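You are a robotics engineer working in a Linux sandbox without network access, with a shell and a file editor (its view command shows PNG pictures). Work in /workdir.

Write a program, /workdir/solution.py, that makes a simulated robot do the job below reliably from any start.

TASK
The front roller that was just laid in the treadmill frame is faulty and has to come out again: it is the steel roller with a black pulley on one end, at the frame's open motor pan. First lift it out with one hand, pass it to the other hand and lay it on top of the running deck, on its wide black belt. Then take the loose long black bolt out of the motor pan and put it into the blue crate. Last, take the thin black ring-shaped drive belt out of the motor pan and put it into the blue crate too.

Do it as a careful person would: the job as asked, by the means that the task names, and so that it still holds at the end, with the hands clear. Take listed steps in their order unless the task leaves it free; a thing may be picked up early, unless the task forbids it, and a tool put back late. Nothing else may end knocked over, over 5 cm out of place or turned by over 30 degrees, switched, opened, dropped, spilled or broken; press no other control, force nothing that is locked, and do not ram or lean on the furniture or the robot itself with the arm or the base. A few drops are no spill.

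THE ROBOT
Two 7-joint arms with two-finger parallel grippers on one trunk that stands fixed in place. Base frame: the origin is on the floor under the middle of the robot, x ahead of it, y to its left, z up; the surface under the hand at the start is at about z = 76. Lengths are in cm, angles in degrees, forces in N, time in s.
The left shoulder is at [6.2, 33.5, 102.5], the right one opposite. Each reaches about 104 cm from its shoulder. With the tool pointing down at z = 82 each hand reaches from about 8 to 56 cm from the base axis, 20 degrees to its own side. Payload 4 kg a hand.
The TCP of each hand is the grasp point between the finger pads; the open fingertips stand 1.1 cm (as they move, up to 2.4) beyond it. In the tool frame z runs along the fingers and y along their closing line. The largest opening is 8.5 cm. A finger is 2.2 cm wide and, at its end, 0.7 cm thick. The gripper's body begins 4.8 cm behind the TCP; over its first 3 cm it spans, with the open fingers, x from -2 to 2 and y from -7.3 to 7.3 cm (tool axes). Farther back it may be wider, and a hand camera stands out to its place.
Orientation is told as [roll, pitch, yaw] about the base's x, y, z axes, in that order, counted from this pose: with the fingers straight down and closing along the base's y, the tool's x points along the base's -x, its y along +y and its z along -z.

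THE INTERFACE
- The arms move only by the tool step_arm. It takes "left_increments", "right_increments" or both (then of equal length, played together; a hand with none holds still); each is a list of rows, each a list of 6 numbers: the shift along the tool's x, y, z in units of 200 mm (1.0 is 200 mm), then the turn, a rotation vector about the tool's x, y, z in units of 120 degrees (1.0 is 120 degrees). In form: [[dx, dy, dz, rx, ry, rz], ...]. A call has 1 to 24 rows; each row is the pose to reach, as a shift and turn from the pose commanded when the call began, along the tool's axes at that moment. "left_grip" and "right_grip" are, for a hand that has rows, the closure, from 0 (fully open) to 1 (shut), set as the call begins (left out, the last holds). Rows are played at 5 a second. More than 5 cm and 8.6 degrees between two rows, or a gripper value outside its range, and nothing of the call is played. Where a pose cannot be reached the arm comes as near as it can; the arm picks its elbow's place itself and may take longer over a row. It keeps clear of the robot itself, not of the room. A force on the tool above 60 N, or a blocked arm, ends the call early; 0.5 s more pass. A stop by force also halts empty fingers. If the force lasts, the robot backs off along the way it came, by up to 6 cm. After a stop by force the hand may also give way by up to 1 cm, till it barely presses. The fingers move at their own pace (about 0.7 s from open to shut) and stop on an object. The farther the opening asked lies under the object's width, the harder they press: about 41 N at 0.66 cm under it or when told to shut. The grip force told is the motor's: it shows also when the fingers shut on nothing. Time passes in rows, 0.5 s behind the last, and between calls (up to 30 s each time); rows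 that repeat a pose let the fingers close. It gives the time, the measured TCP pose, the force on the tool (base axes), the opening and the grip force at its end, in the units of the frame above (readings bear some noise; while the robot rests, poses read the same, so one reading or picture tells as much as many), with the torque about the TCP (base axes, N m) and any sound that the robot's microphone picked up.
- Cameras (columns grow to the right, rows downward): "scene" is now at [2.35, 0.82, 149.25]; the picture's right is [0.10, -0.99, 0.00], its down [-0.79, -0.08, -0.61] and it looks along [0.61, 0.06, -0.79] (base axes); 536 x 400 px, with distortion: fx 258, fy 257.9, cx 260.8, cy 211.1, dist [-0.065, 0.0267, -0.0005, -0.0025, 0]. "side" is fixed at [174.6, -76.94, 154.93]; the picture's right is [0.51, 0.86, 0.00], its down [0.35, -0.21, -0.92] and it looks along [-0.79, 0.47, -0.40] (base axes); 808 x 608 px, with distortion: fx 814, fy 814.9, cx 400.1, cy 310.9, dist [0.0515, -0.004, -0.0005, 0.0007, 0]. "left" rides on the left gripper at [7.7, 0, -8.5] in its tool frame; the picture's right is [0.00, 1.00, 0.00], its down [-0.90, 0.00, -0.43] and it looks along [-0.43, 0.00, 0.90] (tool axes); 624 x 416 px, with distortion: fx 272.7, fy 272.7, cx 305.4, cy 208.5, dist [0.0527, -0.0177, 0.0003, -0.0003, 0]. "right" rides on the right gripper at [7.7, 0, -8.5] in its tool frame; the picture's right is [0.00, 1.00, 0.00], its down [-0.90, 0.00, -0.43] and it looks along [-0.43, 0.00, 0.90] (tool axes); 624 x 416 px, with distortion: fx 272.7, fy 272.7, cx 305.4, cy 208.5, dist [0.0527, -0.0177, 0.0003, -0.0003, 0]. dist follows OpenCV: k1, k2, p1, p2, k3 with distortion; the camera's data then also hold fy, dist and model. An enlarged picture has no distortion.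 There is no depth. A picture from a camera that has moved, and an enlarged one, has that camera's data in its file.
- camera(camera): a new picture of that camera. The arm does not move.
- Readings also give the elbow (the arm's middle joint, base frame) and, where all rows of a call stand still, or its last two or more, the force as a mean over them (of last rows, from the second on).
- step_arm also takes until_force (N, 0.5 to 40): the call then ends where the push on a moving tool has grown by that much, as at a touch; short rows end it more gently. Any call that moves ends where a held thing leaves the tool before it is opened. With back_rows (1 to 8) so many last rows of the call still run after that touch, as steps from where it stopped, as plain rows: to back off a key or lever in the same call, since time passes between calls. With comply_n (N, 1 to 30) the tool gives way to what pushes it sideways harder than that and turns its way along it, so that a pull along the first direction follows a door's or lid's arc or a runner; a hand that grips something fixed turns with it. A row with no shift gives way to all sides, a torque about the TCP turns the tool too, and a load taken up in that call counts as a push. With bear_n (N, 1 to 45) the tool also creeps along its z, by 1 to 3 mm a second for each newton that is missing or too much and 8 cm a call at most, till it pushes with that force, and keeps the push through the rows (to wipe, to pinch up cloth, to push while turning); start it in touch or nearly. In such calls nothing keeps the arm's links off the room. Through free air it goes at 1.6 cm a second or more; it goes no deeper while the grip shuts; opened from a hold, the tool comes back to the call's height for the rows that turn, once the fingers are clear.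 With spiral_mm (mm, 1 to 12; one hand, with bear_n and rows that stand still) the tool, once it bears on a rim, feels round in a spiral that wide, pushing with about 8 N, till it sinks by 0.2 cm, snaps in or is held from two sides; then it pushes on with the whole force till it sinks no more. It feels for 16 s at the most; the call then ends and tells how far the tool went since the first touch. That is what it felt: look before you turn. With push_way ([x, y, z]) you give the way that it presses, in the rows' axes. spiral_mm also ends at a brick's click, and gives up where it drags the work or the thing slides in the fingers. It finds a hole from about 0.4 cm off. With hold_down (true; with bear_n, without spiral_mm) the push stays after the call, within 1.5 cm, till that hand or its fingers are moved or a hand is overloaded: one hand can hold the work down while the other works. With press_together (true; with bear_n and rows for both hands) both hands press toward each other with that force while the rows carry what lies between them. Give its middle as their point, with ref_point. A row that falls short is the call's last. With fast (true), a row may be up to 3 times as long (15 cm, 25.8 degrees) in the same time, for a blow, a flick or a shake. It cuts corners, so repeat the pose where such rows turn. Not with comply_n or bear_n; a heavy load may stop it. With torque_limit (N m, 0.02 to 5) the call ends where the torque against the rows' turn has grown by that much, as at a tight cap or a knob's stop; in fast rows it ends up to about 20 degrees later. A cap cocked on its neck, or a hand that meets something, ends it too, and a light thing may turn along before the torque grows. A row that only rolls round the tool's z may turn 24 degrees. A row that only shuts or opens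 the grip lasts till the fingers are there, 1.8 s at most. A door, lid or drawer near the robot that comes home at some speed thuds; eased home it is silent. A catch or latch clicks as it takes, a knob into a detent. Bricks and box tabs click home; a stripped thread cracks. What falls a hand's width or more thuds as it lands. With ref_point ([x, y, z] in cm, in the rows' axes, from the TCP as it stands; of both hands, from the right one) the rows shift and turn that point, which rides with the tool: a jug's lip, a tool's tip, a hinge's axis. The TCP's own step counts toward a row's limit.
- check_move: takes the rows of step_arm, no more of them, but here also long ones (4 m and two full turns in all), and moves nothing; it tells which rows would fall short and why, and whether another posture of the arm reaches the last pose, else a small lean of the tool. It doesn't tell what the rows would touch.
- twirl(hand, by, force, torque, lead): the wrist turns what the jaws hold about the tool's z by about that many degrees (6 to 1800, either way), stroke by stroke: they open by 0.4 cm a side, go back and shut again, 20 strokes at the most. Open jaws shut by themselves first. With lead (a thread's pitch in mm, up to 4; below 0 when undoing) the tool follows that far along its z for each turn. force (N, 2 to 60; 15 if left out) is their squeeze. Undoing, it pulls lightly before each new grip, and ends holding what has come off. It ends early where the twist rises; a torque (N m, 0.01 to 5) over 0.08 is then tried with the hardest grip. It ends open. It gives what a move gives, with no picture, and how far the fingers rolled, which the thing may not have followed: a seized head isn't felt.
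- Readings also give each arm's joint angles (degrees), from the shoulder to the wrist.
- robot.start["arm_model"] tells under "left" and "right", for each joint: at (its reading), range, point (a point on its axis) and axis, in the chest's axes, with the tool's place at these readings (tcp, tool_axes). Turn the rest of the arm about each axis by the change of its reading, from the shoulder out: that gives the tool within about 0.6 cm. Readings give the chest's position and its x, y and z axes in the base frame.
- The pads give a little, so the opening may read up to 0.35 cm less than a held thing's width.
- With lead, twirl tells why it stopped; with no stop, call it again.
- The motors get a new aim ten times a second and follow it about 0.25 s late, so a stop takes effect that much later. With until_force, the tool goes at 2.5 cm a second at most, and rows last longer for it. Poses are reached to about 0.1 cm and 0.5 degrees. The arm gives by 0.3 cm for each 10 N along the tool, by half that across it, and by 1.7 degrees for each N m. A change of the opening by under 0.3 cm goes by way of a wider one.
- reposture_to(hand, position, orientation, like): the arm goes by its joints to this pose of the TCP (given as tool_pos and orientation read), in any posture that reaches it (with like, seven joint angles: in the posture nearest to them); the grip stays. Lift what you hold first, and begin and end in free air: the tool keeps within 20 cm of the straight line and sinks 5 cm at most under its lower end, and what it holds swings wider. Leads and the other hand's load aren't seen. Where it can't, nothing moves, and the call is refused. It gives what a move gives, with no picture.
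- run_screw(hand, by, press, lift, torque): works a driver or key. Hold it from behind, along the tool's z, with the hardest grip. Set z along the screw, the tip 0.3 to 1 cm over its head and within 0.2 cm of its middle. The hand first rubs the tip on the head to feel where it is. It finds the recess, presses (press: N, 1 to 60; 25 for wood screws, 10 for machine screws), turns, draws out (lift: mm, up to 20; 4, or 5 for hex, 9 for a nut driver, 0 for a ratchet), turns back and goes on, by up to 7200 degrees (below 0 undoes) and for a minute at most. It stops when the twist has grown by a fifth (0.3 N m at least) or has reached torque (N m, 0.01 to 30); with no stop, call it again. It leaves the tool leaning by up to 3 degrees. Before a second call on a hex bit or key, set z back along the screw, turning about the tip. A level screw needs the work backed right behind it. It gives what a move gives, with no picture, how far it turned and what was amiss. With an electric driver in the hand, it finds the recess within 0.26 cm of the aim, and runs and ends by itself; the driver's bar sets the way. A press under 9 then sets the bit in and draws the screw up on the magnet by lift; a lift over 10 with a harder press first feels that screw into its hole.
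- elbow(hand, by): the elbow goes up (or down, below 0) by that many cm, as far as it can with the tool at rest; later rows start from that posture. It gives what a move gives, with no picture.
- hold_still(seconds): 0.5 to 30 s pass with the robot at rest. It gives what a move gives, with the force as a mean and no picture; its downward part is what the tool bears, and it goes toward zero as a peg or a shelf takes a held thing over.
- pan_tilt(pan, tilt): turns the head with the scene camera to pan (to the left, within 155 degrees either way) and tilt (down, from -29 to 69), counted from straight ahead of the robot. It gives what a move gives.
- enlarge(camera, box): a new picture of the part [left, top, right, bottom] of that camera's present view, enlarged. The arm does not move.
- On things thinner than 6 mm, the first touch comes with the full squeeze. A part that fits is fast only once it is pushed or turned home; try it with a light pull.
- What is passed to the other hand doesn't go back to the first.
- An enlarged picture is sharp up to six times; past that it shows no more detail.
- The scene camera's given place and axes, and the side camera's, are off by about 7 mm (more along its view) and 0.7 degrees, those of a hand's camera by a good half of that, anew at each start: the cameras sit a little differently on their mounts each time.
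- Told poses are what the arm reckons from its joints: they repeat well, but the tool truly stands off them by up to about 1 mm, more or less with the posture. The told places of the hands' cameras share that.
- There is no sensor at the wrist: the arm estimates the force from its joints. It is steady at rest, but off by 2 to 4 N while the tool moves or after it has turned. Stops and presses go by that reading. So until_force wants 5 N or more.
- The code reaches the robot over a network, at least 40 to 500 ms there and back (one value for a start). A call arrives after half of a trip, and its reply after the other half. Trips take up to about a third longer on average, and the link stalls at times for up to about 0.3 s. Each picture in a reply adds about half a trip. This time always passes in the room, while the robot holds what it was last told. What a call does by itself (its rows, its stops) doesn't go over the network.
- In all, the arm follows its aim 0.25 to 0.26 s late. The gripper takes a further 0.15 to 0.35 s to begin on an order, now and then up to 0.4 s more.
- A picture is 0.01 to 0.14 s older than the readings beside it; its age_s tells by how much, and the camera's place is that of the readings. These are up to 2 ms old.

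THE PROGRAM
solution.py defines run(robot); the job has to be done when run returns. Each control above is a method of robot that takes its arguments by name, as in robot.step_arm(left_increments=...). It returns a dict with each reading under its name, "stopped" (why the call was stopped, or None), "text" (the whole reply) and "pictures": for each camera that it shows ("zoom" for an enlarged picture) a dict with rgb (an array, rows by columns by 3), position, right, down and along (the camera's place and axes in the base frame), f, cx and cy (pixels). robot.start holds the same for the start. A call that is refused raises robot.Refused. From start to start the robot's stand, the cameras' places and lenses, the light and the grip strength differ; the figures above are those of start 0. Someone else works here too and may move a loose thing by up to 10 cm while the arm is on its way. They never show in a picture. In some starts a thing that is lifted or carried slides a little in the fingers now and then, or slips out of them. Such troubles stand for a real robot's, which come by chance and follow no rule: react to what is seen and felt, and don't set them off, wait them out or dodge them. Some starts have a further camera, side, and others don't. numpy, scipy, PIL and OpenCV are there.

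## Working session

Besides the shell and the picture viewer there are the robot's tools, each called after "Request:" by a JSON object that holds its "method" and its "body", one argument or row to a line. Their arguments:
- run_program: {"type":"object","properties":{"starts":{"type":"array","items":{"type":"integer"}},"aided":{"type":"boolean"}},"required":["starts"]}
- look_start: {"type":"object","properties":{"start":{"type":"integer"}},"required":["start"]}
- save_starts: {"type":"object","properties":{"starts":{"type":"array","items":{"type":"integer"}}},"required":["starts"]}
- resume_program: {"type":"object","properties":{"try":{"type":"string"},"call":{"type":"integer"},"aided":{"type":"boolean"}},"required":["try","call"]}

Start 0 reads:
t: 0.0
left_tool_pos: [54.2, 4.06, 112.51]
left_orientation: [0.0, 0.0, 0.0]
left_contact_force: [0.0, 0.0, 0.0]
left_wrist_torque: [0.0, 0.0, 0.0]
left_finger_gap: 8.51
left_grasp_force: 0.1
left_joint angles: [27.1, 38.2, -11.1, 37.8, 7.0, 104.3, 145.9]
left_elbow: [29.4, 21.72, 135.6]
right_tool_pos: [43.91, -44.8, 114.37]
right_orientation: [0.0, -0.1, 0.0]
right_contact_force: [0.0, 0.0, 0.0]
right_wrist_torque: [0.0, 0.0, 0.0]
right_finger_gap: 8.51
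right_grasp_force: 0.1
right_joint angles: [28.1, 16.5, 64.2, 77.3, -14.9, 95.1, -146.3]
right_elbow: [17.48, -27.91, 142.68]
chest position: [0.01, 0.01, 102.48]
chest axes: [[1.0, -0.0002, 0.0], [0.0002, 1.0, 0.0], [0.0, 0.0, 1.0]]
head pan, tilt: [5.9, 52.3]
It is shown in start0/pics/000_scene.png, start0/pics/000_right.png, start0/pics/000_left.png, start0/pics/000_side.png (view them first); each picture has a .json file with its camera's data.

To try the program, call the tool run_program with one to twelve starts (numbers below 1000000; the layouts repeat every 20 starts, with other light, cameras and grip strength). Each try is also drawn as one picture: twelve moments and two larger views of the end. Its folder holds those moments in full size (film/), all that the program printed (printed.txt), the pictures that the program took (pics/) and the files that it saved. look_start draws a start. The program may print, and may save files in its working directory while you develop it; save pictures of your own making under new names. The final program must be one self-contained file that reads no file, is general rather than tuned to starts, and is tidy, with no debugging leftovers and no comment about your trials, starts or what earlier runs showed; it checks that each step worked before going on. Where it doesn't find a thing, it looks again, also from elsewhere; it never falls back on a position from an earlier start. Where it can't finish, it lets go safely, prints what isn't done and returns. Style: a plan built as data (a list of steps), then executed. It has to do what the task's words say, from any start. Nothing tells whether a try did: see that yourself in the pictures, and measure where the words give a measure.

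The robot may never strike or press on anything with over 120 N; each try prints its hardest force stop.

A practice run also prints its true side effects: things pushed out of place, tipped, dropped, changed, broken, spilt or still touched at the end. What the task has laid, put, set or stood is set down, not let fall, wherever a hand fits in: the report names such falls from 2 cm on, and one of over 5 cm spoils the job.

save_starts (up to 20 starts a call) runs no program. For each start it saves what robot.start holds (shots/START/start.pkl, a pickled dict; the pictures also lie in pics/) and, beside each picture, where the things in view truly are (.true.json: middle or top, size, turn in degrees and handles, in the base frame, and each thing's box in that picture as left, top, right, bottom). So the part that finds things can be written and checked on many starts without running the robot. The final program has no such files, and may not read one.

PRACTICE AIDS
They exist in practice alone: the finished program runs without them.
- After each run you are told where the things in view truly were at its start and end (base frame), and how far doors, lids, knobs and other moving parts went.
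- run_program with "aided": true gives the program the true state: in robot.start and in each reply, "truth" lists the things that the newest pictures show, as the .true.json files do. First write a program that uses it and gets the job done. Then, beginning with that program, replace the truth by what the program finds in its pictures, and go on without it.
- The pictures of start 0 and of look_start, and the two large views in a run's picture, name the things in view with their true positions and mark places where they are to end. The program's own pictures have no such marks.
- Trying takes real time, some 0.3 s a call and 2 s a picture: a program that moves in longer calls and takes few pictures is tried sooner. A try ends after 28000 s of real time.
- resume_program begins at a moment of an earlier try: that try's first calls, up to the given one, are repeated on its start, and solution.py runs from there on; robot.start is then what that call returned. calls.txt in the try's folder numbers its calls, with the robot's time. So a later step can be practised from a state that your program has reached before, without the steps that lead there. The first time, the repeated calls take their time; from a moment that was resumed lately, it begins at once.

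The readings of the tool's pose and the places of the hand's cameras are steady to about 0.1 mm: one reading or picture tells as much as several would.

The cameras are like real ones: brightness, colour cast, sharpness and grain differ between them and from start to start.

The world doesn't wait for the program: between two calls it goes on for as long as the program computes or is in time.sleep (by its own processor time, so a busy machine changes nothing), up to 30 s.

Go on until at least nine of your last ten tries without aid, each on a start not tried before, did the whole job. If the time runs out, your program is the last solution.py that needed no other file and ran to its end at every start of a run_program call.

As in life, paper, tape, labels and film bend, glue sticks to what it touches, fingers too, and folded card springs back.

```bash
cd /workdir; ls -laR . | head -50; cat start0/pics/*.json; nproc; free -g; python3 -c "import cv2, numpy, scipy; print(cv2.__version__, numpy.__version__, scipy.__version__)"; python3 --version; pip list 2>/dev/null
```

```text
.:
total 16
drwxr-xr-x  4 agent agent 4096 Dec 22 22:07 .
drwxr-xr-x 22 root  root  4096 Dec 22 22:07 ..
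drwxr-xr-x  2 agent agent 4096 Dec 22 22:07 pics
drwxr-xr-x  3 agent agent 4096 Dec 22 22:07 start0

./pics:
total 8
drwxr-xr-x 2 agent agent 4096 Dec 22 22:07 .
drwxr-xr-x 4 agent agent 4096 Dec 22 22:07 ..

./start0:
total 12
drwxr-xr-x 3 agent agent 4096 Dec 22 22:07 .
drwxr-xr-x 4 agent agent 4096 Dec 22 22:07 ..
drwxr-xr-x 2 agent agent 4096 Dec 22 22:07 pics

./start0/pics:
total 1696
drwxr-xr-x 2 agent agent   4096 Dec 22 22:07 .
drwxr-xr-x 3 agent agent   4096 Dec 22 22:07 ..
-rw-r--r-- 1 agent agent    271 Jan  1  1970 000_left.json
-rw-r--r-- 1 agent agent 348428 Jan  1  1970 000_left.png
-rw-r--r-- 1 agent agent    270 Jan  1  1970 000_right.json
-rw-r--r-- 1 agent agent 389216 Jan  1  1970 000_right.png
-rw-r--r-- 1 agent agent    272 Jan  1  1970 000_scene.json
-rw-r--r-- 1 agent agent 311946 Jan  1  1970 000_scene.png
-rw-r--r-- 1 agent agent    273 Jan  1  1970 000_side.json
-rw-r--r-- 1 agent agent 650584 Jan  1  1970 000_side.png
{"position": [46.51, 4.07, 121.02], "right": [-0.0007, 1.0, 0.0002], "down": [0.9026, 0.0006, 0.4305], "along": [0.4305, 0.0005, -0.9026], "f": 272.7, "cx": 305.4, "cy": 208.5, "fy": 272.7, "dist": [0.0527, -0.0177, 0.0003, -0.0003, 0], "model": "radial", "age_s": 0.041}{"position": [36.27, -44.78, 122.78], "right": [0.0002, 1.0, -0.0004], "down": [0.9019, -0.0, 0.432], "along": [0.432, -0.0004, -0.9019], "f": 272.7, "cx": 305.4, "cy": 208.5, "fy": 272.7, "dist": [0.0527, -0.0177, 0.0003, -0.0003, 0], "model": "radial", "age_s": 0.042}{"position": [2.35, 0.82, 149.25], "right": [0.1024, -0.9947, 0.0], "down": [-0.7867, -0.081, -0.6119], "along": [0.6087, 0.0626, -0.7909], "f": 258.0, "cx": 260.8, "cy": 211.1, "fy": 257.9, "dist": [-0.065, 0.0267, -0.0005, -0.0025, 0], "model": "radial", "age_s": 0.042}{"position": [174.6, -76.94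, 154.93], "right": [0.5089, 0.8608, 0.0], "down": [0.3472, -0.2053, -0.9151], "along": [-0.7877, 0.4657, -0.4033], "f": 814.0, "cx": 400.1, "cy": 310.9, "fy": 814.9, "dist": [0.0515, -0.004, -0.0005, 0.0007, 0], "model": "radial", "age_s": 0.02}2
               total        used        free      shared  buff/cache   available
Mem:               3           0           3           0           0           3
Swap:              0           0           0
4.12.0 2.3.5 1.16.1
Python 3.13.15
```

View /workdir/start0/pics/000_scene.png

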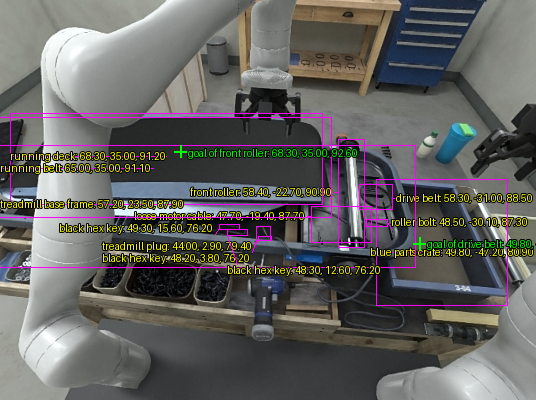

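View /workdir/start0/pics/000_right.png

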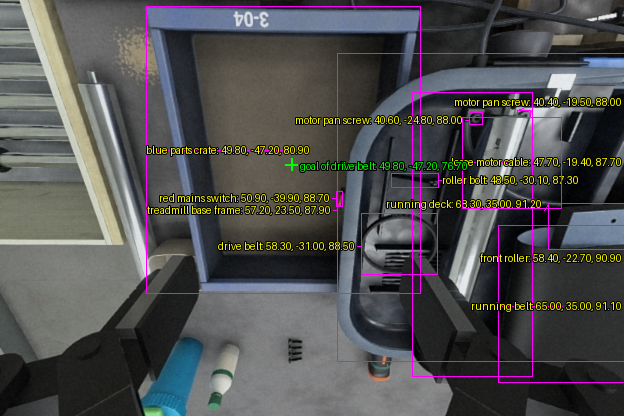

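View /workdir/start0/pics/000_left.png

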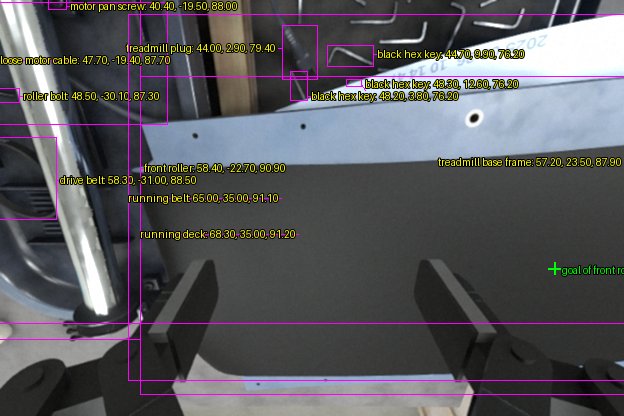

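View /workdir/start0/pics/000_side.png

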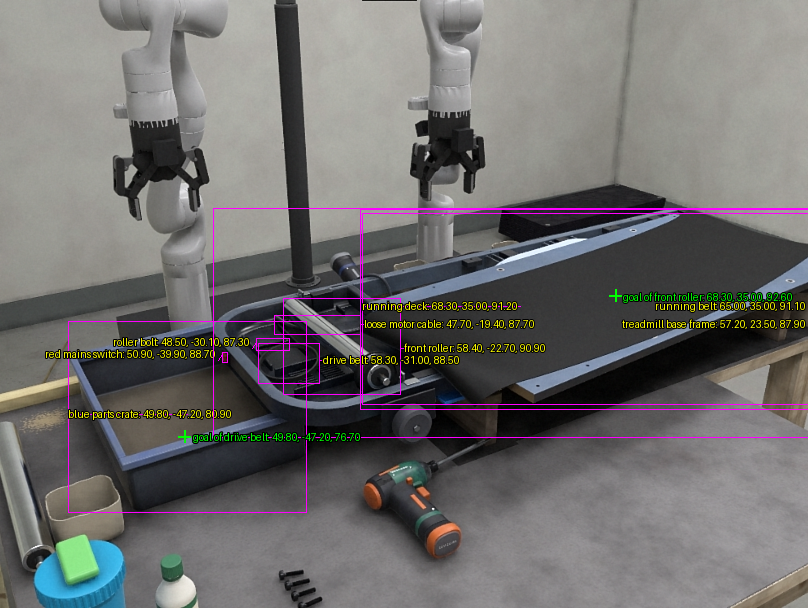

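Request:
{"method": "save_starts", "body": {
  "starts": [0,1,2,3,4,5,6,7,8,9,10,11,12,13,14,15,16,17,18,19]
}}

```text
shots/0: start.pkl, pics/000_scene.true.json, pics/000_right.true.json, pics/000_left.true.json, pics/000_side.true.json
shots/1: start.pkl, pics/000_scene.true.json, pics/000_right.true.json, pics/000_left.true.json, pics/000_side.true.json
shots/2: start.pkl, pics/000_scene.true.json, pics/000_right.true.json, pics/000_left.true.json, pics/000_side.true.json
shots/3: start.pkl, pics/000_scene.true.json, pics/000_right.true.json, pics/000_left.true.json, pics/000_side.true.json
shots/4: start.pkl, pics/000_scene.true.json, pics/000_right.true.json, pics/000_left.true.json, pics/000_side.true.json
shots/5: start.pkl, pics/000_scene.true.json, pics/000_right.true.json, pics/000_left.true.json, pics/000_side.true.json
shots/6: start.pkl, pics/000_scene.true.json, pics/000_right.true.json, pics/000_left.true.json, pics/000_side.true.json
shots/7: start.pkl, pics/000_scene.true.json, pics/000_right.true.json, pics/000_left.true.json, pics/000_side.true.json
shots/8: start.pkl, pics/000_scene.true.json, pics/000_right.true.json, pics/000_left.true.json, pics/000_side.true.json
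shots/9: start.pkl, pics/000_scene.true.json, pics/000_right.true.json, pics/000_left.true.json, pics/000_side.true.json
shots/10: start.pkl, pics/000_scene.true.json, pics/000_right.true.json, pics/000_left.true.json, pics/000_side.true.json
shots/11: start.pkl, pics/000_scene.true.json, pics/000_right.true.json, pics/000_left.true.json, pics/000_side.true.json
shots/12: start.pkl, pics/000_scene.true.json, pics/000_right.true.json, pics/000_left.true.json, pics/000_side.true.json
shots/13: start.pkl, pics/000_scene.true.json, pics/000_right.true.json, pics/000_left.true.json, pics/000_side.true.json
shots/14: start.pkl, pics/000_scene.true.json, pics/000_right.true.json, pics/000_left.true.json, pics/000_side.true.json
shots/15: start.pkl, pics/000_scene.true.json, pics/000_right.true.json, pics/000_left.true.json, pics/000_side.true.json
shots/16: start.pkl, pics/000_scene.true.json, pics/000_right.true.json, pics/000_left.true.json, pics/000_side.true.json
shots/17: start.pkl, pics/000_scene.true.json, pics/000_right.true.json, pics/000_left.true.json, pics/000_side.true.json
shots/18: start.pkl, pics/000_scene.true.json, pics/000_right.true.json, pics/000_left.true.json, pics/000_side.true.json
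shots/19: start.pkl, pics/000_scene.true.json, pics/000_right.true.json, pics/000_left.true.json, pics/000_side.true.json
```

```bash
cd /workdir; ls -R shots/0; cat shots/0/pics/000_scene.true.json; echo; cat shots/0/pics/000_right.true.json; python3 -c "
import pickle,pprint
d=pickle.load(open('shots/0/start.pkl','rb'))
for k,v in d.items():
    if k=='pictures':
        for c,p in v.items(): print(c,{a:(b if a!='rgb' else b.shape) for a,b in p.items()})
    else: print(k,':',v)
"
```

```text
shots/0:
pics
start.pkl

shots/0/pics:
000_left.json
000_left.png
000_left.true.json
000_right.json
000_right.png
000_right.true.json
000_scene.json
000_scene.png
000_scene.true.json
000_side.json
000_side.png
000_side.true.json
{"time_s": 0.0, "things": [{"name": "front roller", "centre": [58.4, -22.7, 90.9], "size": [7.2, 41.2, 7.2], "yaw": -92.0, "tilt": 5, "foot_top_z": [85.8, 96.1], "box": [338, 139, 364, 247]}, {"name": "running deck", "centre": [68.3, 35.0, 91.2], "size": [92.0, 43.0, 2.2], "yaw": -85.0, "tilt": 0, "foot_top_z": [90.0, 92.3], "box": [10, 113, 322, 204]}, {"name": "roller bolt", "centre": [48.5, -30.1, 87.3], "size": [1.3, 1.3, 6.0], "yaw": 0.0, "tilt": 86, "foot_top_z": [86.3, 88.4], "box": [366, 219, 387, 226]}, {"name": "blue parts crate", "centre": [49.8, -47.2, 80.9], "size": [30.0, 40.0, 9.8], "yaw": -90.0, "tilt": 0, "foot_top_z": [76.0, 85.8], "box": [376, 179, 507, 305]}, {"name": "drive belt", "centre": [58.3, -31.0, 88.5], "size": [10.4, 10.9, 0.9], "yaw": -90.0, "tilt": 9, "foot_top_z": [86.9, 90.1], "box": [359, 184, 392, 209]}, {"name": "red mains switch", "centre": [50.9, -39.9, 88.7], "moves": "turns", "axis": [0.0, 0.0, 1.0], "pivot": [51.0, -39.6, 88.7], "now": -12.0, "shut_open": [-12.0, 12.0]}, {"name": "treadmill base frame", "centre":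 [57.2, 23.5, 87.9], "size": [126.6, 45.8, 8.3], "yaw": -90.0, "tilt": 0, "foot_top_z": [83.7, 92.0], "box": [-28, 145, 415, 267]}, {"name": "motor pan screw", "centre": [40.6, -24.8, 88.0], "size": [1.3, 1.3, 1.6], "yaw": -90.0, "tilt": 0, "foot_top_z": [87.2, 88.8]}, {"name": "loose motor cable", "centre": [47.7, -19.4, 87.7], "corners": [[51.8, -10.6, 88.0], [51.8, -10.6, 88.0], [40.8, -26.1, 89.0], [40.8, -26.1, 89.0]], "top_z": 89.0, "box": [311, 206, 371, 242]}, {"name": "treadmill plug", "centre": [44.0, 2.9, 79.4], "size": [8.6, 2.2, 1.5], "yaw": -145.0, "tilt": 48, "foot_top_z": [75.7, 83.1], "box": [258, 236, 271, 240]}, {"name": "motor pan screw", "centre": [40.4, -19.5, 88.0], "size": [1.3, 1.3, 1.6], "yaw": -90.0, "tilt": 0, "foot_top_z": [87.2, 88.8]}, {"name": "black hex key", "centre": [48.2, 3.8, 76.2], "size": [6.1, 2.4, 0.5], "yaw": 28.0, "tilt": 0, "foot_top_z": [76.0, 76.5], "box": [256, 226, 270, 240]}, {"name": "black hex key", "centre": [48.3, 12.6, 76.2], "size": [6.1, 2.4, 0.5], "yaw": -96.0, "tilt": 0, "foot_top_z": [76.0, 76.5], "box": [227, 229, 247, 235]}, {"name": "black hex key", "centre": [44.7, 9.9, 76.2], "size": [6.1, 2.4, 0.5], "yaw": -112.0, "tilt": 0, "foot_top_z": [76.0, 76.5]}, {"name": "black hex key", "centre": [49.3, 15.6, 76.2], "size": [6.1, 2.4, 0.5], "yaw": 82.0, "tilt": 0, "foot_top_z": [76.0, 76.5], "box": [219, 224, 239, 229]}, {"name": "running belt", "centre": [65.0, 35.0, 91.1], "corners": [[88.4, -12.8, 89.9], [76.1, 87.5, 91.8], [43.6, 83.1, 90.9], [56.1, -15.9, 90.0]], "top_z": 93.7, "own_corners": [[44.1, 83.4, 91.6], [56.1, -15.3, 89.2], [87.9, -12.9, 89.2], [76.1, 87.5, 91.8]], "lies_open": 1.0, "box": [-1, 117, 331, 217]}]}
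{"time_s": 0.0, "things": [{"name": "front roller", "centre": [58.4, -22.7, 90.9], "size": [7.2, 41.2, 7.2], "yaw": -92.0, "tilt": 5, "foot_top_z": [85.8, 96.1], "box": [412, 92, 532, 376]}, {"name": "running deck", "centre": [68.3, 35.0, 91.2], "size": [92.0, 43.0, 2.2], "yaw": -85.0, "tilt": 0, "foot_top_z": [90.0, 92.3], "box": [548, 203, 626, 249]}, {"name": "roller bolt", "centre": [48.5, -30.1, 87.3], "size": [1.3, 1.3, 6.0], "yaw": 0.0, "tilt": 86, "foot_top_z": [86.3, 88.4], "box": [391, 173, 438, 187]}, {"name": "blue parts crate", "centre": [49.8, -47.2, 80.9], "size": [30.0, 40.0, 9.8], "yaw": -90.0, "tilt": 0, "foot_top_z": [76.0, 85.8], "box": [146, 6, 420, 293]}, {"name": "drive belt", "centre": [58.3, -31.0, 88.5], "size": [10.4, 10.9, 0.9], "yaw": -90.0, "tilt": 9, "foot_top_z": [86.9, 90.1], "box": [361, 213, 437, 274]}, {"name": "red mains switch", "centre": [50.9, -39.9, 88.7], "moves": "turns", "axis": [0.0, 0.0, 1.0], "pivot": [51.0, -39.6, 88.7], "now": -12.0, "shut_open": [-12.0, 12.0], "box": [336, 191, 342, 206]}, {"name": "treadmill base frame", "centre": [57.2, 23.5, 87.9], "size": [126.6, 45.8, 8.3], "yaw": -90.0, "tilt": 0, "foot_top_z": [83.7, 92.0], "box": [337, 53, 627, 361]}, {"name": "motor pan screw", "centre": [40.6, -24.8, 88.0], "size": [1.3, 1.3, 1.6], "yaw": -90.0, "tilt": 0, "foot_top_z": [87.2, 88.8], "box": [469, 112, 482, 124]}, {"name": "loose motor cable", "centre": [47.7, -19.4, 87.7], "corners": [[51.8, -10.6, 88.0], [51.8, -10.6, 88.0], [40.8, -26.1, 89.0], [40.8, -26.1, 89.0]], "top_z": 89.0, "box": [462, 117, 561, 208]}, {"name": "treadmill plug", "centre": [44.0, 2.9, 79.4], "size": [8.6, 2.2, 1.5], "yaw": -145.0, "tilt": 48, "foot_top_z": [75.7, 83.1]}, {"name": "motor pan screw", "centre": [40.4, -19.5, 88.0], "size":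 [1.3, 1.3, 1.6], "yaw": -90.0, "tilt": 0, "foot_top_z": [87.2, 88.8], "box": [517, 110, 530, 117]}, {"name": "black hex key", "centre": [48.2, 3.8, 76.2], "size": [6.1, 2.4, 0.5], "yaw": 28.0, "tilt": 0, "foot_top_z": [76.0, 76.5]}, {"name": "black hex key", "centre": [48.3, 12.6, 76.2], "size": [6.1, 2.4, 0.5], "yaw": -96.0, "tilt": 0, "foot_top_z": [76.0, 76.5]}, {"name": "black hex key", "centre": [44.7, 9.9, 76.2], "size": [6.1, 2.4, 0.5], "yaw": -112.0, "tilt": 0, "foot_top_z": [76.0, 76.5]}, {"name": "black hex key", "centre": [49.3, 15.6, 76.2], "size": [6.1, 2.4, 0.5], "yaw": 82.0, "tilt": 0, "foot_top_z": [76.0, 76.5]}, {"name": "running belt", "centre": [65.0, 35.0, 91.1], "corners": [[88.4, -12.8, 89.9], [76.1, 87.5, 91.8], [43.6, 83.1, 90.9], [56.1, -15.9, 90.0]], "top_z": 93.7, "own_corners": [[44.1, 83.4, 91.6], [56.1, -15.3, 89.2], [87.9, -12.9, 89.2], [76.1, 87.5, 91.8]], "lies_open": 1.0, "box": [498, 225, 627, 382]}]}stopped : None
text : t: 0.0
left_tool_pos: [54.2, 4.06, 112.51]
left_orientation: [0.0, 0.0, 0.0]
left_contact_force: [0.0, 0.0, 0.0]
left_wrist_torque: [0.0, 0.0, 0.0]
left_finger_gap: 8.51
left_grasp_force: 0.1
left_joint angles: [27.1, 38.2, -11.1, 37.8, 7.0, 104.3, 145.9]
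left_elbow: [29.4, 21.72, 135.6]
right_tool_pos: [43.91, -44.8, 114.37]
right_orientation: [0.0, -0.1, 0.0]
right_contact_force: [0.0, 0.0, 0.0]
right_wrist_torque: [0.0, 0.0, 0.0]
right_finger_gap: 8.51
right_grasp_force: 0.1
right_joint angles: [28.1, 16.5, 64.2, 77.3, -14.9, 95.1, -146.3]
right_elbow: [17.48, -27.91, 142.68]
chest position: [0.01, 0.01, 102.48]
chest axes: [[1.0, -0.0002, 0.0], [0.0002, 1.0, 0.0], [0.0, 0.0, 1.0]]
head pan, tilt: [5.9, 52.3]
t : 0.0
left_tool_pos : [54.2, 4.06, 112.51]
left_orientation : [0.0, 0.0, 0.0]
left_contact_force : [0.0, 0.0, 0.0]
left_wrist_torque : [0.0, 0.0, 0.0]
left_finger_gap : 8.51
left_grasp_force : 0.1
left_joint angles : [27.1, 38.2, -11.1, 37.8, 7.0, 104.3, 145.9]
left_elbow : [29.4, 21.72, 135.6]
right_tool_pos : [43.91, -44.8, 114.37]
right_orientation : [0.0, -0.1, 0.0]
right_contact_force : [0.0, 0.0, 0.0]
right_wrist_torque : [0.0, 0.0, 0.0]
right_finger_gap : 8.51
right_grasp_force : 0.1
right_joint angles : [28.1, 16.5, 64.2, 77.3, -14.9, 95.1, -146.3]
right_elbow : [17.48, -27.91, 142.68]
chest position : [0.01, 0.01, 102.48]
chest axes : [[1.0, -0.0002, 0.0], [0.0002, 1.0, 0.0], [0.0, 0.0, 1.0]]
head pan, tilt : [5.9, 52.3]
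scene {'position': array([  2.35,   0.82, 149.25]), 'right': array([ 0.1024, -0.9947,  0.    ]), 'down': array([-0.7867, -0.081 , -0.6119]), 'along': array([ 0.6087,  0.0626, -0.7909]), 'f': 258.0, 'cx': 260.8, 'cy': 211.1, 'fy': 257.9, 'dist': array([-0.065 ,  0.0267, -0.0005, -0.0025,  0.    ]), 'model': 'radial', 'age_s': 0.042, 'rgb': (400, 536, 3)}
right {'position': array([ 36.27, -44.78, 122.78]), 'right': array([ 2.e-04,  1.e+00, -4.e-04]), 'down': array([ 0.9019, -0.    ,  0.432 ]), 'along': array([ 4.320e-01, -4.000e-04, -9.019e-01]), 'f': 272.7, 'cx': 305.4, 'cy': 208.5, 'fy': 272.7, 'dist': array([ 0.0527, -0.0177,  0.0003, -0.0003,  0.    ]), 'model': 'radial', 'age_s': 0.042, 'rgb': (416, 624, 3)}
left {'position': array([ 46.51,   4.07, 121.02]), 'right': array([-7.e-04,  1.e+00,  2.e-04]), 'down': array([9.026e-01, 6.000e-04, 4.305e-01]), 'along': array([ 4.305e-01,  5.000e-04, -9.026e-01]), 'f': 272.7, 'cx': 305.4, 'cy': 208.5, 'fy': 272.7, 'dist': array([ 0.0527, -0.0177,  0.0003, -0.0003,  0.    ]), 'model': 'radial', 'age_s': 0.041, 'rgb': (416, 624, 3)}
side {'position': array([174.6 , -76.94, 154.93]), 'right': array([0.5089, 0.8608, 0.    ]), 'down': array([ 0.3472, -0.2053, -0.9151]), 'along': array([-0.7877,  0.4657, -0.4033]), 'f': 814.0, 'cx': 400.1, 'cy': 310.9, 'fy': 814.9, 'dist': array([ 0.0515, -0.004 , -0.0005,  0.0007,  0.    ]), 'model': 'radial', 'age_s': 0.02, 'rgb': (608, 808, 3)}
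arm_model : {'left': {'at': [27.09, 38.25, -11.05, 37.85, 7.01, 104.34, 145.9], 'range': [[-175.0, 175.0], [-126.0, 126.0], [-175.0, 175.0], [2.0, 145.0], [-175.0, 175.0], [-117.0, 117.0], [-175.0, 175.0]], 'point': [[6.0, 33.0, -12.84], [6.24, 33.48, 0.0], [18.13, 28.12, 16.52], [29.36, 21.67, 33.12], [45.72, 9.85, 38.35], [54.21, 4.09, 40.97], [54.19, 4.07, 24.22]], 'axis': [[0.0, 0.0, -1.0], [0.4553, 0.8903, 0.0], [0.5512, -0.2819, 0.7853], [0.5809, 0.8053, -0.1187], [0.8027, -0.5426, 0.2473], [0.5601, 0.8284, -0.0004], [-0.0005, -0.0002, -1.0]], 'slides': [False, False, False, False, False, False, False], 'tcp': [54.19, 4.07, 10.02], 'tool_axes': [[-1.0, -0.0007, 0.0005], [-0.0007, 1.0, -0.0002], [-0.0005, -0.0002, -1.0]]}, 'right': {'at': [28.08, 16.54, 64.16, 77.28, -14.91, 95.09, -146.28], 'range': [[-175.0, 175.0], [-126.0, 126.0], [-175.0, 175.0], [2.0, 145.0], [-175.0, 175.0], [-117.0, 117.0], [-175.0, 175.0]], 'point': [[6.0, -33.0, -12.84], [6.25, -33.47, 0.0], [11.84, -31.22, 20.17], [17.48, -27.89, 40.17], [35.09, -38.92, 41.88], [43.88, -44.77, 42.84], [43.9, -44.77, 26.09]], 'axis': [[0.0, 0.0, 1.0], [-0.4707, 0.8823, 0.0], [-0.2512, -0.134, -0.9586], [0.5561, 0.7906, -0.2563], [-0.8281, 0.5533, -0.09], [0.5555, 0.8315, -0.0001], [-0.001, 0.0008, 1.0]], 'slides': [False, False, False, False, False, False, False], 'tcp': [43.92, -44.78, 11.89], 'tool_axes': [[-1.0, 0.0004, -0.001], [0.0004, 1.0, -0.0008], [0.001, -0.0008, -1.0]]}}
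```

```bash
cd /workdir; mkdir -p dev; cat > dev/common.py <<'E'
import pickle, json, glob, numpy as np, cv2
def load(s): return pickle.load(open(f'/workdir/shots/{s}/start.pkl','rb'))
def truth(s):
    T={}
    for f in sorted(glob.glob(f'/workdir/shots/{s}/pics/*.true.json')):
        for t in json.load(open(f))['things']:
            T.setdefault(t['name'],t)
    return T
E
cd dev; python3 -c "
from common import *
names=set()
for s in range(20): names|=set(truth(s))
print(names)
for n in ['front roller','running deck','roller bolt','blue parts crate','drive belt','treadmill base frame','red mains switch','loose motor cable','running belt']:
    print(n)
    for s in range(20):
        t=truth(s).get(n)
        print(' ',s,None if t is None else [v for k,v in t.items() if k not in('name','box','own_corners','axis','moves','shut_open')])
for s in range(20):
    d=load(s); print(s,d['left_tool_pos'],d['left_orientation'],d['right_tool_pos'],d['right_orientation'],d['chest position'],d['head pan, tilt'],list(d['pictures']))
"
```

```text
{'blue cordless driver trigger', 'roller bolt', 'running deck', 'mains cord', 'front roller', 'motor pan screw', 'running belt', 'red mains switch', 'blue parts crate', 'battery pack', 'drive belt', 'treadmill plug', 'black hex key', 'near transport wheel', 'square screw tub', 'treadmill base frame', 'blue cordless driver direction switch', 'blue cordless driver bit', 'blue cordless driver', 'loose motor cable'}
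front roller
  0 [[58.4, -22.7, 90.9], [7.2, 41.2, 7.2], -92.0, 5, [85.8, 96.1]]
  1 [[63.4, -27.7, 90.9], [7.2, 41.2, 7.2], -92.0, 5, [85.8, 96.1]]
  2 [[58.4, -27.7, 90.9], [7.2, 41.2, 7.2], -92.0, 5, [85.8, 96.1]]
  3 [[58.4, -22.7, 90.9], [7.2, 41.2, 7.2], -92.0, 5, [85.8, 96.1]]
  4 [[63.4, -27.7, 90.9], [7.2, 41.2, 7.2], -92.0, 5, [85.8, 96.1]]
  5 [[58.4, -27.7, 90.9], [7.2, 41.2, 7.2], -92.0, 5, [85.8, 96.1]]
  6 [[58.4, -22.7, 90.9], [7.2, 41.2, 7.2], -92.0, 5, [85.8, 96.1]]
  7 [[63.4, -27.7, 90.9], [7.2, 41.2, 7.2], -92.0, 5, [85.8, 96.1]]
  8 [[58.4, -27.7, 90.9], [7.2, 41.2, 7.2], -92.0, 5, [85.8, 96.1]]
  9 [[63.4, -27.7, 90.9], [7.2, 41.2, 7.2], -92.0, 5, [85.8, 96.1]]
  10 [[63.4, -12.7, 90.9], [7.2, 41.2, 7.2], -92.0, 5, [85.8, 96.1]]
  11 [[63.4, -27.7, 90.9], [7.2, 41.2, 7.2], -92.0, 5, [85.8, 96.1]]
  12 [[58.4, -27.7, 90.9], [7.2, 41.2, 7.2], -92.0, 5, [85.8, 96.1]]
  13 [[63.4, -27.7, 90.9], [7.2, 41.2, 7.2], -92.0, 5, [85.8, 96.1]]
  14 [[58.4, -27.7, 90.9], [7.2, 41.2, 7.2], -92.0, 5, [85.8, 96.1]]
  15 [[63.4, -27.7, 90.9], [7.2, 41.2, 7.2], -92.0, 5, [85.8, 96.1]]
  16 [[58.4, -27.7, 90.9], [7.2, 41.2, 7.2], -92.0, 5, [85.8, 96.1]]
  17 [[63.4, -27.7, 90.9], [7.2, 41.2, 7.2], -92.0, 5, [85.8, 96.1]]
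  18 [[63.4, -12.7, 90.9], [7.2, 41.2, 7.2], -92.0, 5, [85.8, 96.1]]
  19 [[58.4, -27.7, 90.9], [7.2, 41.2, 7.2], -92.0, 5, [85.8, 96.1]]
running deck
  0 [[68.3, 35.0, 91.2], [92.0, 43.0, 2.2], -85.0, 0, [90.0, 92.3]]
  1 [[73.3, 30.0, 91.2], [92.0, 43.0, 2.2], -85.0, 0, [90.0, 92.3]]
  2 [[68.3, 30.0, 91.2], [92.0, 43.0, 2.2], -85.0, 0, [90.0, 92.3]]
  3 [[68.3, 35.0, 91.2], [92.0, 43.0, 2.2], -85.0, 0, [90.0, 92.3]]
  4 [[73.3, 30.0, 91.2], [92.0, 43.0, 2.2], -85.0, 0, [90.0, 92.3]]
  5 [[68.3, 30.0, 91.2], [92.0, 43.0, 2.2], -85.0, 0, [90.0, 92.3]]
  6 [[68.3, 35.0, 91.2], [92.0, 43.0, 2.2], -85.0, 0, [90.0, 92.3]]
  7 [[73.3, 30.0, 91.2], [92.0, 43.0, 2.2], -85.0, 0, [90.0, 92.3]]
  8 [[68.3, 30.0, 91.2], [92.0, 43.0, 2.2], -85.0, 0, [90.0, 92.3]]
  9 [[73.3, 30.0, 91.2], [92.0, 43.0, 2.2], -85.0, 0, [90.0, 92.3]]
  10 [[73.3, 45.0, 91.2], [92.0, 43.0, 2.2], -85.0, 0, [90.0, 92.3]]
  11 [[73.3, 30.0, 91.2], [92.0, 43.0, 2.2], -85.0, 0, [90.0, 92.3]]
  12 [[68.3, 30.0, 91.2], [92.0, 43.0, 2.2], -85.0, 0, [90.0, 92.3]]
  13 [[73.3, 30.0, 91.2], [92.0, 43.0, 2.2], -85.0, 0, [90.0, 92.3]]
  14 [[68.3, 30.0, 91.2], [92.0, 43.0, 2.2], -85.0, 0, [90.0, 92.3]]
  15 [[73.3, 30.0, 91.2], [92.0, 43.0, 2.2], -85.0, 0, [90.0, 92.3]]
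  16 [[68.3, 30.0, 91.2], [92.0, 43.0, 2.2], -85.0, 0, [90.0, 92.3]]
  17 [[73.3, 30.0, 91.2], [92.0, 43.0, 2.2], -85.0, 0, [90.0, 92.3]]
  18 [[73.3, 45.0, 91.2], [92.0, 43.0, 2.2], -85.0, 0, [90.0, 92.3]]
  19 [[68.3, 30.0, 91.2], [92.0, 43.0, 2.2], -85.0, 0, [90.0, 92.3]]
roller bolt
  0 [[48.5, -30.1, 87.3], [1.3, 1.3, 6.0], 0.0, 86, [86.3, 88.4]]
  1 [[53.5, -35.1, 87.3], [1.3, 1.3, 6.0], 0.0, 86, [86.3, 88.4]]
  2 [[48.5, -35.1, 87.3], [1.3, 1.3, 6.0], 0.0, 86, [86.3, 88.4]]
  3 [[48.5, -30.1, 87.3], [1.3, 1.3, 6.0], 0.0, 86, [86.3, 88.4]]
  4 [[53.5, -35.1, 87.3], [1.3, 1.3, 6.0], 0.0, 86, [86.3, 88.4]]
  5 [[48.5, -35.1, 87.3], [1.3, 1.3, 6.0], 0.0, 86, [86.3, 88.4]]
  6 [[48.5, -30.1, 87.3], [1.3, 1.3, 6.0], 0.0, 86, [86.3, 88.4]]
  7 [[53.5, -35.1, 87.3], [1.3, 1.3, 6.0], 0.0, 86, [86.3, 88.4]]
  8 [[48.5, -35.0, 87.3], [1.3, 1.3, 6.0], 0.0, 86, [86.3, 88.4]]
  9 [[53.5, -35.0, 87.3], [1.3, 1.3, 6.0], 0.0, 86, [86.3, 88.4]]
  10 [[53.5, -20.0, 87.3], [1.3, 1.3, 6.0], 0.0, 86, [86.3, 88.4]]
  11 [[53.5, -35.1, 87.3], [1.3, 1.3, 6.0], 0.0, 86, [86.3, 88.4]]
  12 [[48.5, -35.0, 87.3], [1.3, 1.3, 6.0], 0.0, 86, [86.3, 88.4]]
  13 [[53.5, -35.1, 87.3], [1.3, 1.3, 6.0], 0.0, 86, [86.3, 88.4]]
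  14 [[48.5, -35.0, 87.3], [1.3, 1.3, 6.0], 0.0, 86, [86.3, 88.4]]
  15 [[53.5, -35.1, 87.3], [1.3, 1.3, 6.0], 0.0, 86, [86.3, 88.4]]
  16 [[48.5, -35.1, 87.3], [1.3, 1.3, 6.0], 0.0, 86, [86.3, 88.4]]
  17 [[53.5, -35.1, 87.3], [1.3, 1.3, 6.0], 0.0, 86, [86.3, 88.4]]
  18 [[53.5, -20.0, 87.3], [1.3, 1.3, 6.0], 0.0, 86, [86.3, 88.4]]
  19 [[48.5, -35.0, 87.3], [1.3, 1.3, 6.0], 0.0, 86, [86.3, 88.4]]
blue parts crate
  0 [[49.8, -47.2, 80.9], [30.0, 40.0, 9.8], -90.0, 0, [76.0, 85.8]]
  1 [[54.8, -52.2, 80.9], [30.0, 40.0, 9.8], -90.0, 0, [76.0, 85.8]]
  2 [[49.8, -52.2, 80.9], [30.0, 40.0, 9.8], -90.0, 0, [76.0, 85.8]]
  3 [[49.8, -47.2, 80.9], [30.0, 40.0, 9.8], -90.0, 0, [76.0, 85.8]]
  4 [[54.8, -52.2, 80.9], [30.0, 40.0, 9.8], -90.0, 0, [76.0, 85.8]]
  5 [[49.8, -52.2, 80.9], [30.0, 40.0, 9.8], -90.0, 0, [76.0, 85.8]]
  6 [[49.8, -47.2, 80.9], [30.0, 40.0, 9.8], -90.0, 0, [76.0, 85.8]]
  7 [[54.8, -52.2, 80.9], [30.0, 40.0, 9.8], -90.0, 0, [76.0, 85.8]]
  8 [[49.8, -52.2, 80.9], [30.0, 40.0, 9.8], -90.0, 0, [76.0, 85.8]]
  9 [[54.8, -52.2, 80.9], [30.0, 40.0, 9.8], -90.0, 0, [76.0, 85.8]]
  10 [[54.8, -37.2, 80.9], [30.0, 40.0, 9.8], -90.0, 0, [76.0, 85.8]]
  11 [[54.8, -52.2, 80.9], [30.0, 40.0, 9.8], -90.0, 0, [76.0, 85.8]]
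  12 [[49.8, -52.2, 80.9], [30.0, 40.0, 9.8], -90.0, 0, [76.0, 85.8]]
  13 [[54.8, -52.2, 80.9], [30.0, 40.0, 9.8], -90.0, 0, [76.0, 85.8]]
  14 [[49.8, -52.2, 80.9], [30.0, 40.0, 9.8], -90.0, 0, [76.0, 85.8]]
  15 [[54.8, -52.2, 80.9], [30.0, 40.0, 9.8], -90.0, 0, [76.0, 85.8]]
  16 [[49.8, -52.2, 80.9], [30.0, 40.0, 9.8], -90.0, 0, [76.0, 85.8]]
  17 [[54.8, -52.2, 80.9], [30.0, 40.0, 9.8], -90.0, 0, [76.0, 85.8]]
  18 [[54.8, -37.2, 80.9], [30.0, 40.0, 9.8], -90.0, 0, [76.0, 85.8]]
  19 [[49.8, -52.2, 80.9], [30.0, 40.0, 9.8], -90.0, 0, [76.0, 85.8]]
drive belt
  0 [[58.3, -31.0, 88.5], [10.4, 10.9, 0.9], -90.0, 9, [86.9, 90.1]]
  1 [[63.3, -36.0, 88.5], [10.4, 10.9, 0.9], -90.0, 9, [86.9, 90.1]]
  2 [[58.3, -36.0, 88.5], [10.4, 10.9, 0.9], -90.0, 9, [86.9, 90.1]]
  3 [[58.3, -31.0, 88.5], [10.4, 10.9, 0.9], -90.0, 9, [86.9, 90.1]]
  4 [[63.3, -36.0, 88.5], [10.4, 10.9, 0.9], -90.0, 9, [86.9, 90.1]]
  5 [[58.3, -36.0, 88.5], [10.4, 10.9, 0.9], -90.0, 9, [86.9, 90.1]]
  6 [[58.3, -31.0, 88.5], [10.4, 10.9, 0.9], -90.0, 9, [86.9, 90.1]]
  7 [[63.3, -36.0, 88.5], [10.4, 10.9, 0.9], -90.0, 9, [86.9, 90.1]]
  8 [[58.3, -36.0, 88.5], [10.4, 10.9, 0.9], -90.0, 9, [86.9, 90.1]]
  9 [[63.3, -36.0, 88.5], [10.4, 10.9, 0.9], -90.0, 9, [86.9, 90.1]]
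  10 [[63.3, -21.0, 88.5], [10.4, 10.9, 0.9], -90.0, 9, [86.9, 90.1]]
  11 [[63.3, -36.0, 88.5], [10.4, 10.9, 0.9], -90.0, 9, [86.9, 90.1]]
  12 [[58.3, -36.0, 88.5], [10.4, 10.9, 0.9], -90.0, 9, [86.9, 90.1]]
  13 [[63.3, -36.0, 88.5], [10.4, 10.9, 0.9], -90.0, 9, [86.9, 90.1]]
  14 [[58.3, -36.0, 88.5], [10.4, 10.9, 0.9], -90.0, 9, [86.9, 90.1]]
  15 [[63.3, -36.0, 88.5], [10.4, 10.9, 0.9], -90.0, 9, [86.9, 90.1]]
  16 [[58.3, -36.0, 88.5], [10.4, 10.9, 0.9], -90.0, 9, [86.9, 90.1]]
  17 [[63.3, -36.0, 88.5], [10.4, 10.9, 0.9], -90.0, 9, [86.9, 90.1]]
  18 [[63.3, -21.0, 88.5], [10.4, 10.9, 0.9], -90.0, 9, [86.9, 90.1]]
  19 [[58.3, -36.0, 88.5], [10.4, 10.9, 0.9], -90.0, 9, [86.9, 90.1]]
treadmill base frame
  0 [[57.2, 23.5, 87.9], [126.6, 45.8, 8.3], -90.0, 0, [83.7, 92.0]]
  1 [[62.2, 18.5, 87.9], [126.6, 45.8, 8.3], -90.0, 0, [83.7, 92.0]]
  2 [[57.2, 18.5, 87.9], [126.6, 45.8, 8.3], -90.0, 0, [83.7, 92.0]]
  3 [[57.2, 23.5, 87.9], [126.6, 45.8, 8.3], -90.0, 0, [83.7, 92.0]]
  4 [[62.2, 18.5, 87.9], [126.6, 45.8, 8.3], -90.0, 0, [83.7, 92.0]]
  5 [[57.2, 18.5, 87.9], [126.6, 45.8, 8.3], -90.0, 0, [83.7, 92.0]]
  6 [[57.2, 23.5, 87.9], [126.6, 45.8, 8.3], -90.0, 0, [83.7, 92.0]]
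  7 [[62.2, 18.5, 87.9], [126.6, 45.8, 8.3], -90.0, 0, [83.7, 92.0]]
  8 [[57.2, 18.5, 87.9], [126.6, 45.8, 8.3], -90.0, 0, [83.7, 92.0]]
  9 [[62.2, 18.5, 87.9], [126.6, 45.8, 8.3], -90.0, 0, [83.7, 92.0]]
  10 [[62.2, 33.5, 87.9], [126.6, 45.8, 8.3], -90.0, 0, [83.7, 92.0]]
  11 [[62.2, 18.5, 87.9], [126.6, 45.8, 8.3], -90.0, 0, [83.7, 92.0]]
  12 [[57.2, 18.5, 87.9], [126.6, 45.8, 8.3], -90.0, 0, [83.7, 92.0]]
  13 [[62.2, 18.5, 87.9], [126.6, 45.8, 8.3], -90.0, 0, [83.7, 92.0]]
  14 None
  15 [[62.2, 18.5, 87.9], [126.6, 45.8, 8.3], -90.0, 0, [83.7, 92.0]]
  16 [[57.2, 18.5, 87.9], [126.6, 45.8, 8.3], -90.0, 0, [83.7, 92.0]]
  17 [[62.2, 18.5, 87.9], [126.6, 45.8, 8.3], -90.0, 0, [83.7, 92.0]]
  18 [[62.2, 33.5, 87.9], [126.6, 45.8, 8.3], -90.0, 0, [83.7, 92.0]]
  19 [[57.2, 18.5, 87.9], [126.6, 45.8, 8.3], -90.0, 0, [83.7, 92.0]]
red mains switch
  0 [[50.9, -39.9, 88.7], [51.0, -39.6, 88.7], -12.0]
  1 None
  2 [[50.9, -44.9, 88.7], [51.0, -44.6, 88.7], -12.0]
  3 None
  4 [[55.9, -44.9, 88.7], [56.0, -44.6, 88.7], -12.0]
  5 [[50.9, -44.9, 88.7], [51.0, -44.6, 88.7], -12.0]
  6 [[50.9, -39.9, 88.7], [51.0, -39.6, 88.7], -12.0]
  7 [[55.9, -44.9, 88.7], [56.0, -44.6, 88.7], -12.0]
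  8 [[50.9, -44.8, 88.7], [51.0, -44.6, 88.7], -12.0]
  9 [[55.9, -44.8, 88.7], [56.0, -44.6, 88.7], -12.0]
  10 [[55.9, -29.8, 88.7], [56.0, -29.6, 88.7], -12.0]
  11 [[55.9, -44.9, 88.7], [56.0, -44.6, 88.7], -12.0]
  12 [[50.9, -44.8, 88.7], [51.0, -44.6, 88.7], -12.0]
  13 None
  14 [[50.9, -44.8, 88.7], [51.0, -44.6, 88.7], -12.0]
  15 [[55.9, -44.9, 88.7], [56.0, -44.6, 88.7], -12.0]
  16 None
  17 [[55.9, -44.9, 88.7], [56.0, -44.6, 88.7], -12.0]
  18 [[55.9, -29.8, 88.7], [56.0, -29.6, 88.7], -12.0]
  19 [[50.9, -44.8, 88.7], [51.0, -44.6, 88.7], -12.0]
loose motor cable
  0 [[47.7, -19.4, 87.7], [[51.8, -10.6, 88.0], [51.8, -10.6, 88.0], [40.8, -26.1, 89.0], [40.8, -26.1, 89.0]], 89.0]
  1 [[52.7, -24.4, 87.7], [[56.8, -15.6, 88.0], [56.8, -15.6, 88.0], [45.8, -31.1, 89.0], [45.8, -31.1, 89.0]], 89.0]
  2 [[47.7, -24.4, 87.7], [[51.8, -15.6, 88.0], [51.8, -15.6, 88.0], [40.8, -31.1, 89.0], [40.8, -31.1, 89.0]], 89.0]
  3 [[47.7, -19.4, 87.7], [[51.8, -10.6, 88.0], [51.8, -10.6, 88.0], [40.8, -26.1, 89.0], [40.8, -26.1, 89.0]], 89.0]
  4 [[52.7, -24.4, 87.7], [[56.8, -15.6, 88.0], [56.8, -15.6, 88.0], [45.8, -31.1, 89.0], [45.8, -31.1, 89.0]], 89.0]
  5 [[47.7, -24.4, 87.7], [[51.8, -15.6, 88.0], [51.8, -15.6, 88.0], [40.8, -31.1, 89.0], [40.8, -31.1, 89.0]], 89.0]
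  6 [[47.7, -19.4, 87.7], [[51.8, -10.6, 88.0], [51.8, -10.6, 88.0], [40.8, -26.1, 89.0], [40.8, -26.1, 89.0]], 89.0]
  7 [[52.7, -24.4, 87.7], [[56.8, -15.6, 88.0], [56.8, -15.6, 88.0], [45.8, -31.1, 89.0], [45.8, -31.1, 89.0]], 89.0]
  8 [[47.7, -24.3, 87.7], [[51.8, -15.6, 88.0], [51.8, -15.6, 88.0], [40.8, -31.0, 89.0], [40.8, -31.0, 89.0]], 89.0]
  9 [[52.7, -24.3, 87.7], [[56.8, -15.6, 88.0], [56.8, -15.6, 88.0], [45.8, -31.0, 89.0], [45.8, -31.0, 89.0]], 89.0]
  10 [[52.7, -9.3, 87.7], [[56.8, -0.6, 88.0], [56.8, -0.6, 88.0], [45.8, -16.0, 89.0], [45.8, -16.0, 89.0]], 89.0]
  11 [[52.7, -24.4, 87.7], [[56.8, -15.6, 88.0], [56.8, -15.6, 88.0], [45.8, -31.1, 89.0], [45.8, -31.1, 89.0]], 89.0]
  12 [[47.7, -24.3, 87.7], [[51.8, -15.6, 88.0], [51.8, -15.6, 88.0], [40.8, -31.0, 89.0], [40.8, -31.0, 89.0]], 89.0]
  13 [[52.7, -24.4, 87.7], [[56.8, -15.6, 88.0], [56.8, -15.6, 88.0], [45.8, -31.1, 89.0], [45.8, -31.1, 89.0]], 89.0]
  14 [[47.7, -24.3, 87.7], [[51.8, -15.6, 88.0], [51.8, -15.6, 88.0], [40.8, -31.0, 89.0], [40.8, -31.0, 89.0]], 89.0]
  15 [[52.7, -24.4, 87.7], [[56.8, -15.6, 88.0], [56.8, -15.6, 88.0], [45.8, -31.1, 89.0], [45.8, -31.1, 89.0]], 89.0]
  16 [[47.7, -24.4, 87.7], [[51.8, -15.6, 88.0], [51.8, -15.6, 88.0], [40.8, -31.1, 89.0], [40.8, -31.1, 89.0]], 89.0]
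  17 None
  18 [[52.7, -9.3, 87.7], [[56.8, -0.6, 88.0], [56.8, -0.6, 88.0], [45.8, -16.0, 89.0], [45.8, -16.0, 89.0]], 89.0]
  19 [[47.7, -24.3, 87.7], [[51.8, -15.6, 88.0], [51.8, -15.6, 88.0], [40.8, -31.0, 89.0], [40.8, -31.0, 89.0]], 89.0]
running belt
  0 [[65.0, 35.0, 91.1], [[88.4, -12.8, 89.9], [76.1, 87.5, 91.8], [43.6, 83.1, 90.9], [56.1, -15.9, 90.0]], 93.7, 1.0]
  1 None
  2 [[65.0, 30.0, 91.1], [[88.4, -17.8, 89.9], [76.1, 82.5, 91.8], [43.6, 78.1, 90.9], [56.1, -20.9, 90.0]], 93.7, 1.0]
  3 None
  4 None
  5 None
  6 None
  7 None
  8 [[65.0, 30.1, 91.1], [[88.4, -17.8, 89.9], [76.0, 82.5, 91.8], [43.6, 78.1, 90.9], [56.1, -20.9, 90.0]], 93.7, 1.0]
  9 None
  10 None
  11 None
  12 None
  13 None
  14 None
  15 None
  16 None
  17 None
  18 None
  19 None
0 [54.2, 4.06, 112.51] [0.0, 0.0, 0.0] [43.91, -44.8, 114.37] [0.0, -0.1, 0.0] [0.01, 0.01, 102.48] [5.9, 52.3] ['scene', 'right', 'left', 'side']
1 [54.32, 1.48, 108.25] [0.0, 0.0, 0.0] [32.57, -32.47, 119.03] [0.0, 0.0, 0.0] [-0.02, -0.01, 102.45] [1.5, 52.2] ['scene', 'right', 'left', 'side']
2 [54.3, 1.29, 108.23] [0.1, 0.1, 0.0] [35.09, -41.49, 118.81] [0.0, 0.0, 0.0] [0.0, 0.01, 102.48] [1.7, 54.7] ['scene', 'right', 'left', 'side']
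3 [54.33, 2.38, 108.29] [0.0, -0.1, 0.0] [35.94, -28.64, 114.7] [0.0, 0.0, 0.1] [0.0, -0.01, 102.49] [5.0, 53.2] ['scene', 'right', 'left', 'side']
4 [54.33, -0.27, 110.76] [0.0, 0.0, 0.0] [39.83, -36.95, 115.95] [-0.1, 0.0, -0.1] [0.01, 0.0, 102.47] [-0.1, 43.8] ['scene', 'right', 'left', 'side']
5 [54.27, -2.89, 108.23] [0.0, 0.0, 0.0] [43.04, -42.72, 114.17] [0.0, 0.0, 0.0] [-0.01, -0.01, 102.48] [4.1, 55.0] ['scene', 'right', 'left', 'side']
6 [45.98, 1.41, 118.08] [0.0, 0.1, 0.0] [35.83, -28.84, 120.69] [0.0, 0.0, 0.0] [-0.01, 0.0, 102.48] [7.0, 61.2] ['scene', 'right', 'left', 'side']
7 [54.12, 4.28, 111.07] [-0.1, 0.1, -0.1] [42.67, -45.95, 112.43] [-0.1, 0.0, 0.0] [0.0, -0.0, 102.49] [1.1, 54.4] ['scene', 'right', 'left', 'side']
8 [45.8, 4.36, 117.34] [0.0, -0.1, 0.0] [40.24, -48.06, 114.47] [0.1, 0.0, 0.0] [0.01, 0.0, 102.47] [1.5, 51.1] ['scene', 'right', 'left', 'side']
9 [54.29, 1.71, 108.24] [0.0, 0.1, 0.0] [38.78, -43.62, 116.41] [0.0, 0.0, 0.0] [-0.01, -0.0, 102.49] [2.1, 51.7] ['scene', 'right', 'left', 'side']
10 [45.11, 8.78, 108.25] [0.0, 0.0, 0.0] [41.05, -20.75, 111.69] [0.1, 0.1, -0.1] [-0.0, 0.01, 102.49] [-8.7, 47.8] ['scene', 'right', 'left', 'side']
11 [45.65, 5.47, 115.67] [0.0, 0.0, 0.0] [40.89, -44.65, 116.25] [0.0, 0.0, -0.1] [-0.0, -0.0, 102.48] [0.9, 44.6] ['scene', 'right', 'left', 'side']
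12 [45.93, 1.76, 115.51] [-0.1, 0.0, 0.0] [40.58, -36.16, 112.33] [0.0, -0.1, 0.0] [0.01, -0.0, 102.47] [1.8, 50.4] ['scene', 'right', 'left', 'side']
13 [54.37, -2.03, 108.28] [0.0, -0.2, 0.0] [33.52, -31.5, 120.37] [0.0, 0.0, 0.0] [-0.02, 0.02, 102.48] [1.3, 43.2] ['scene', 'right', 'left', 'side']
14 [37.46, -2.81, 110.71] [-0.1, -0.1, -0.1] [40.34, -36.34, 115.72] [0.1, 0.0, 0.0] [-0.01, -0.01, 102.48] [3.3, 57.6] ['scene', 'right', 'left', 'side']
15 [45.96, -1.1, 117.91] [0.0, 0.0, 0.0] [36.54, -40.21, 117.41] [-0.1, 0.2, -0.1] [0.0, -0.0, 102.49] [0.5, 52.2] ['scene', 'right', 'left', 'side']
16 [37.47, -3.32, 112.09] [0.0, 0.0, 0.0] [33.24, -31.77, 118.19] [0.0, 0.0, -0.1] [-0.0, -0.01, 102.47] [0.1, 44.0] ['scene', 'right', 'left', 'side']
17 [54.15, 4.67, 108.3] [-0.1, 0.0, 0.0] [43.46, -45.17, 113.96] [0.0, 0.0, 0.0] [-0.01, -0.01, 102.49] [0.0, 40.5] ['scene', 'right', 'left', 'side']
18 [45.05, 9.13, 111.29] [0.1, -0.1, 0.0] [39.25, -24.05, 117.8] [0.0, 0.0, -0.1] [0.01, 0.01, 102.46] [-3.9, 55.5] ['scene', 'right', 'left', 'side']
19 [45.78, 4.07, 117.55] [-0.1, 0.0, 0.0] [43.83, -44.87, 110.48] [-0.1, -0.1, 0.0] [0.0, -0.0, 102.48] [2.1, 50.9] ['scene', 'right', 'left', 'side']
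```

```bash
cd /workdir/dev; python3 -c "
from common import *
for c in ['scene','right']:
    ims=[load(s)['pictures'][c]['rgb'][:,:,::-1] for s in [0,1,2,4,6,10,13,16,18]]
    cv2.imwrite(f'm_{c}.png',np.vstack([np.hstack(ims[i*3:i*3+3]) for i in range(3)]))
im=load(0)['pictures']['side']['rgb'][230:480,150:500,::-1]
cv2.imwrite('z.png',cv2.resize(im,None,fx=4,fy=4,interpolation=cv2.INTER_CUBIC))
"
```

```text
(no output)
```

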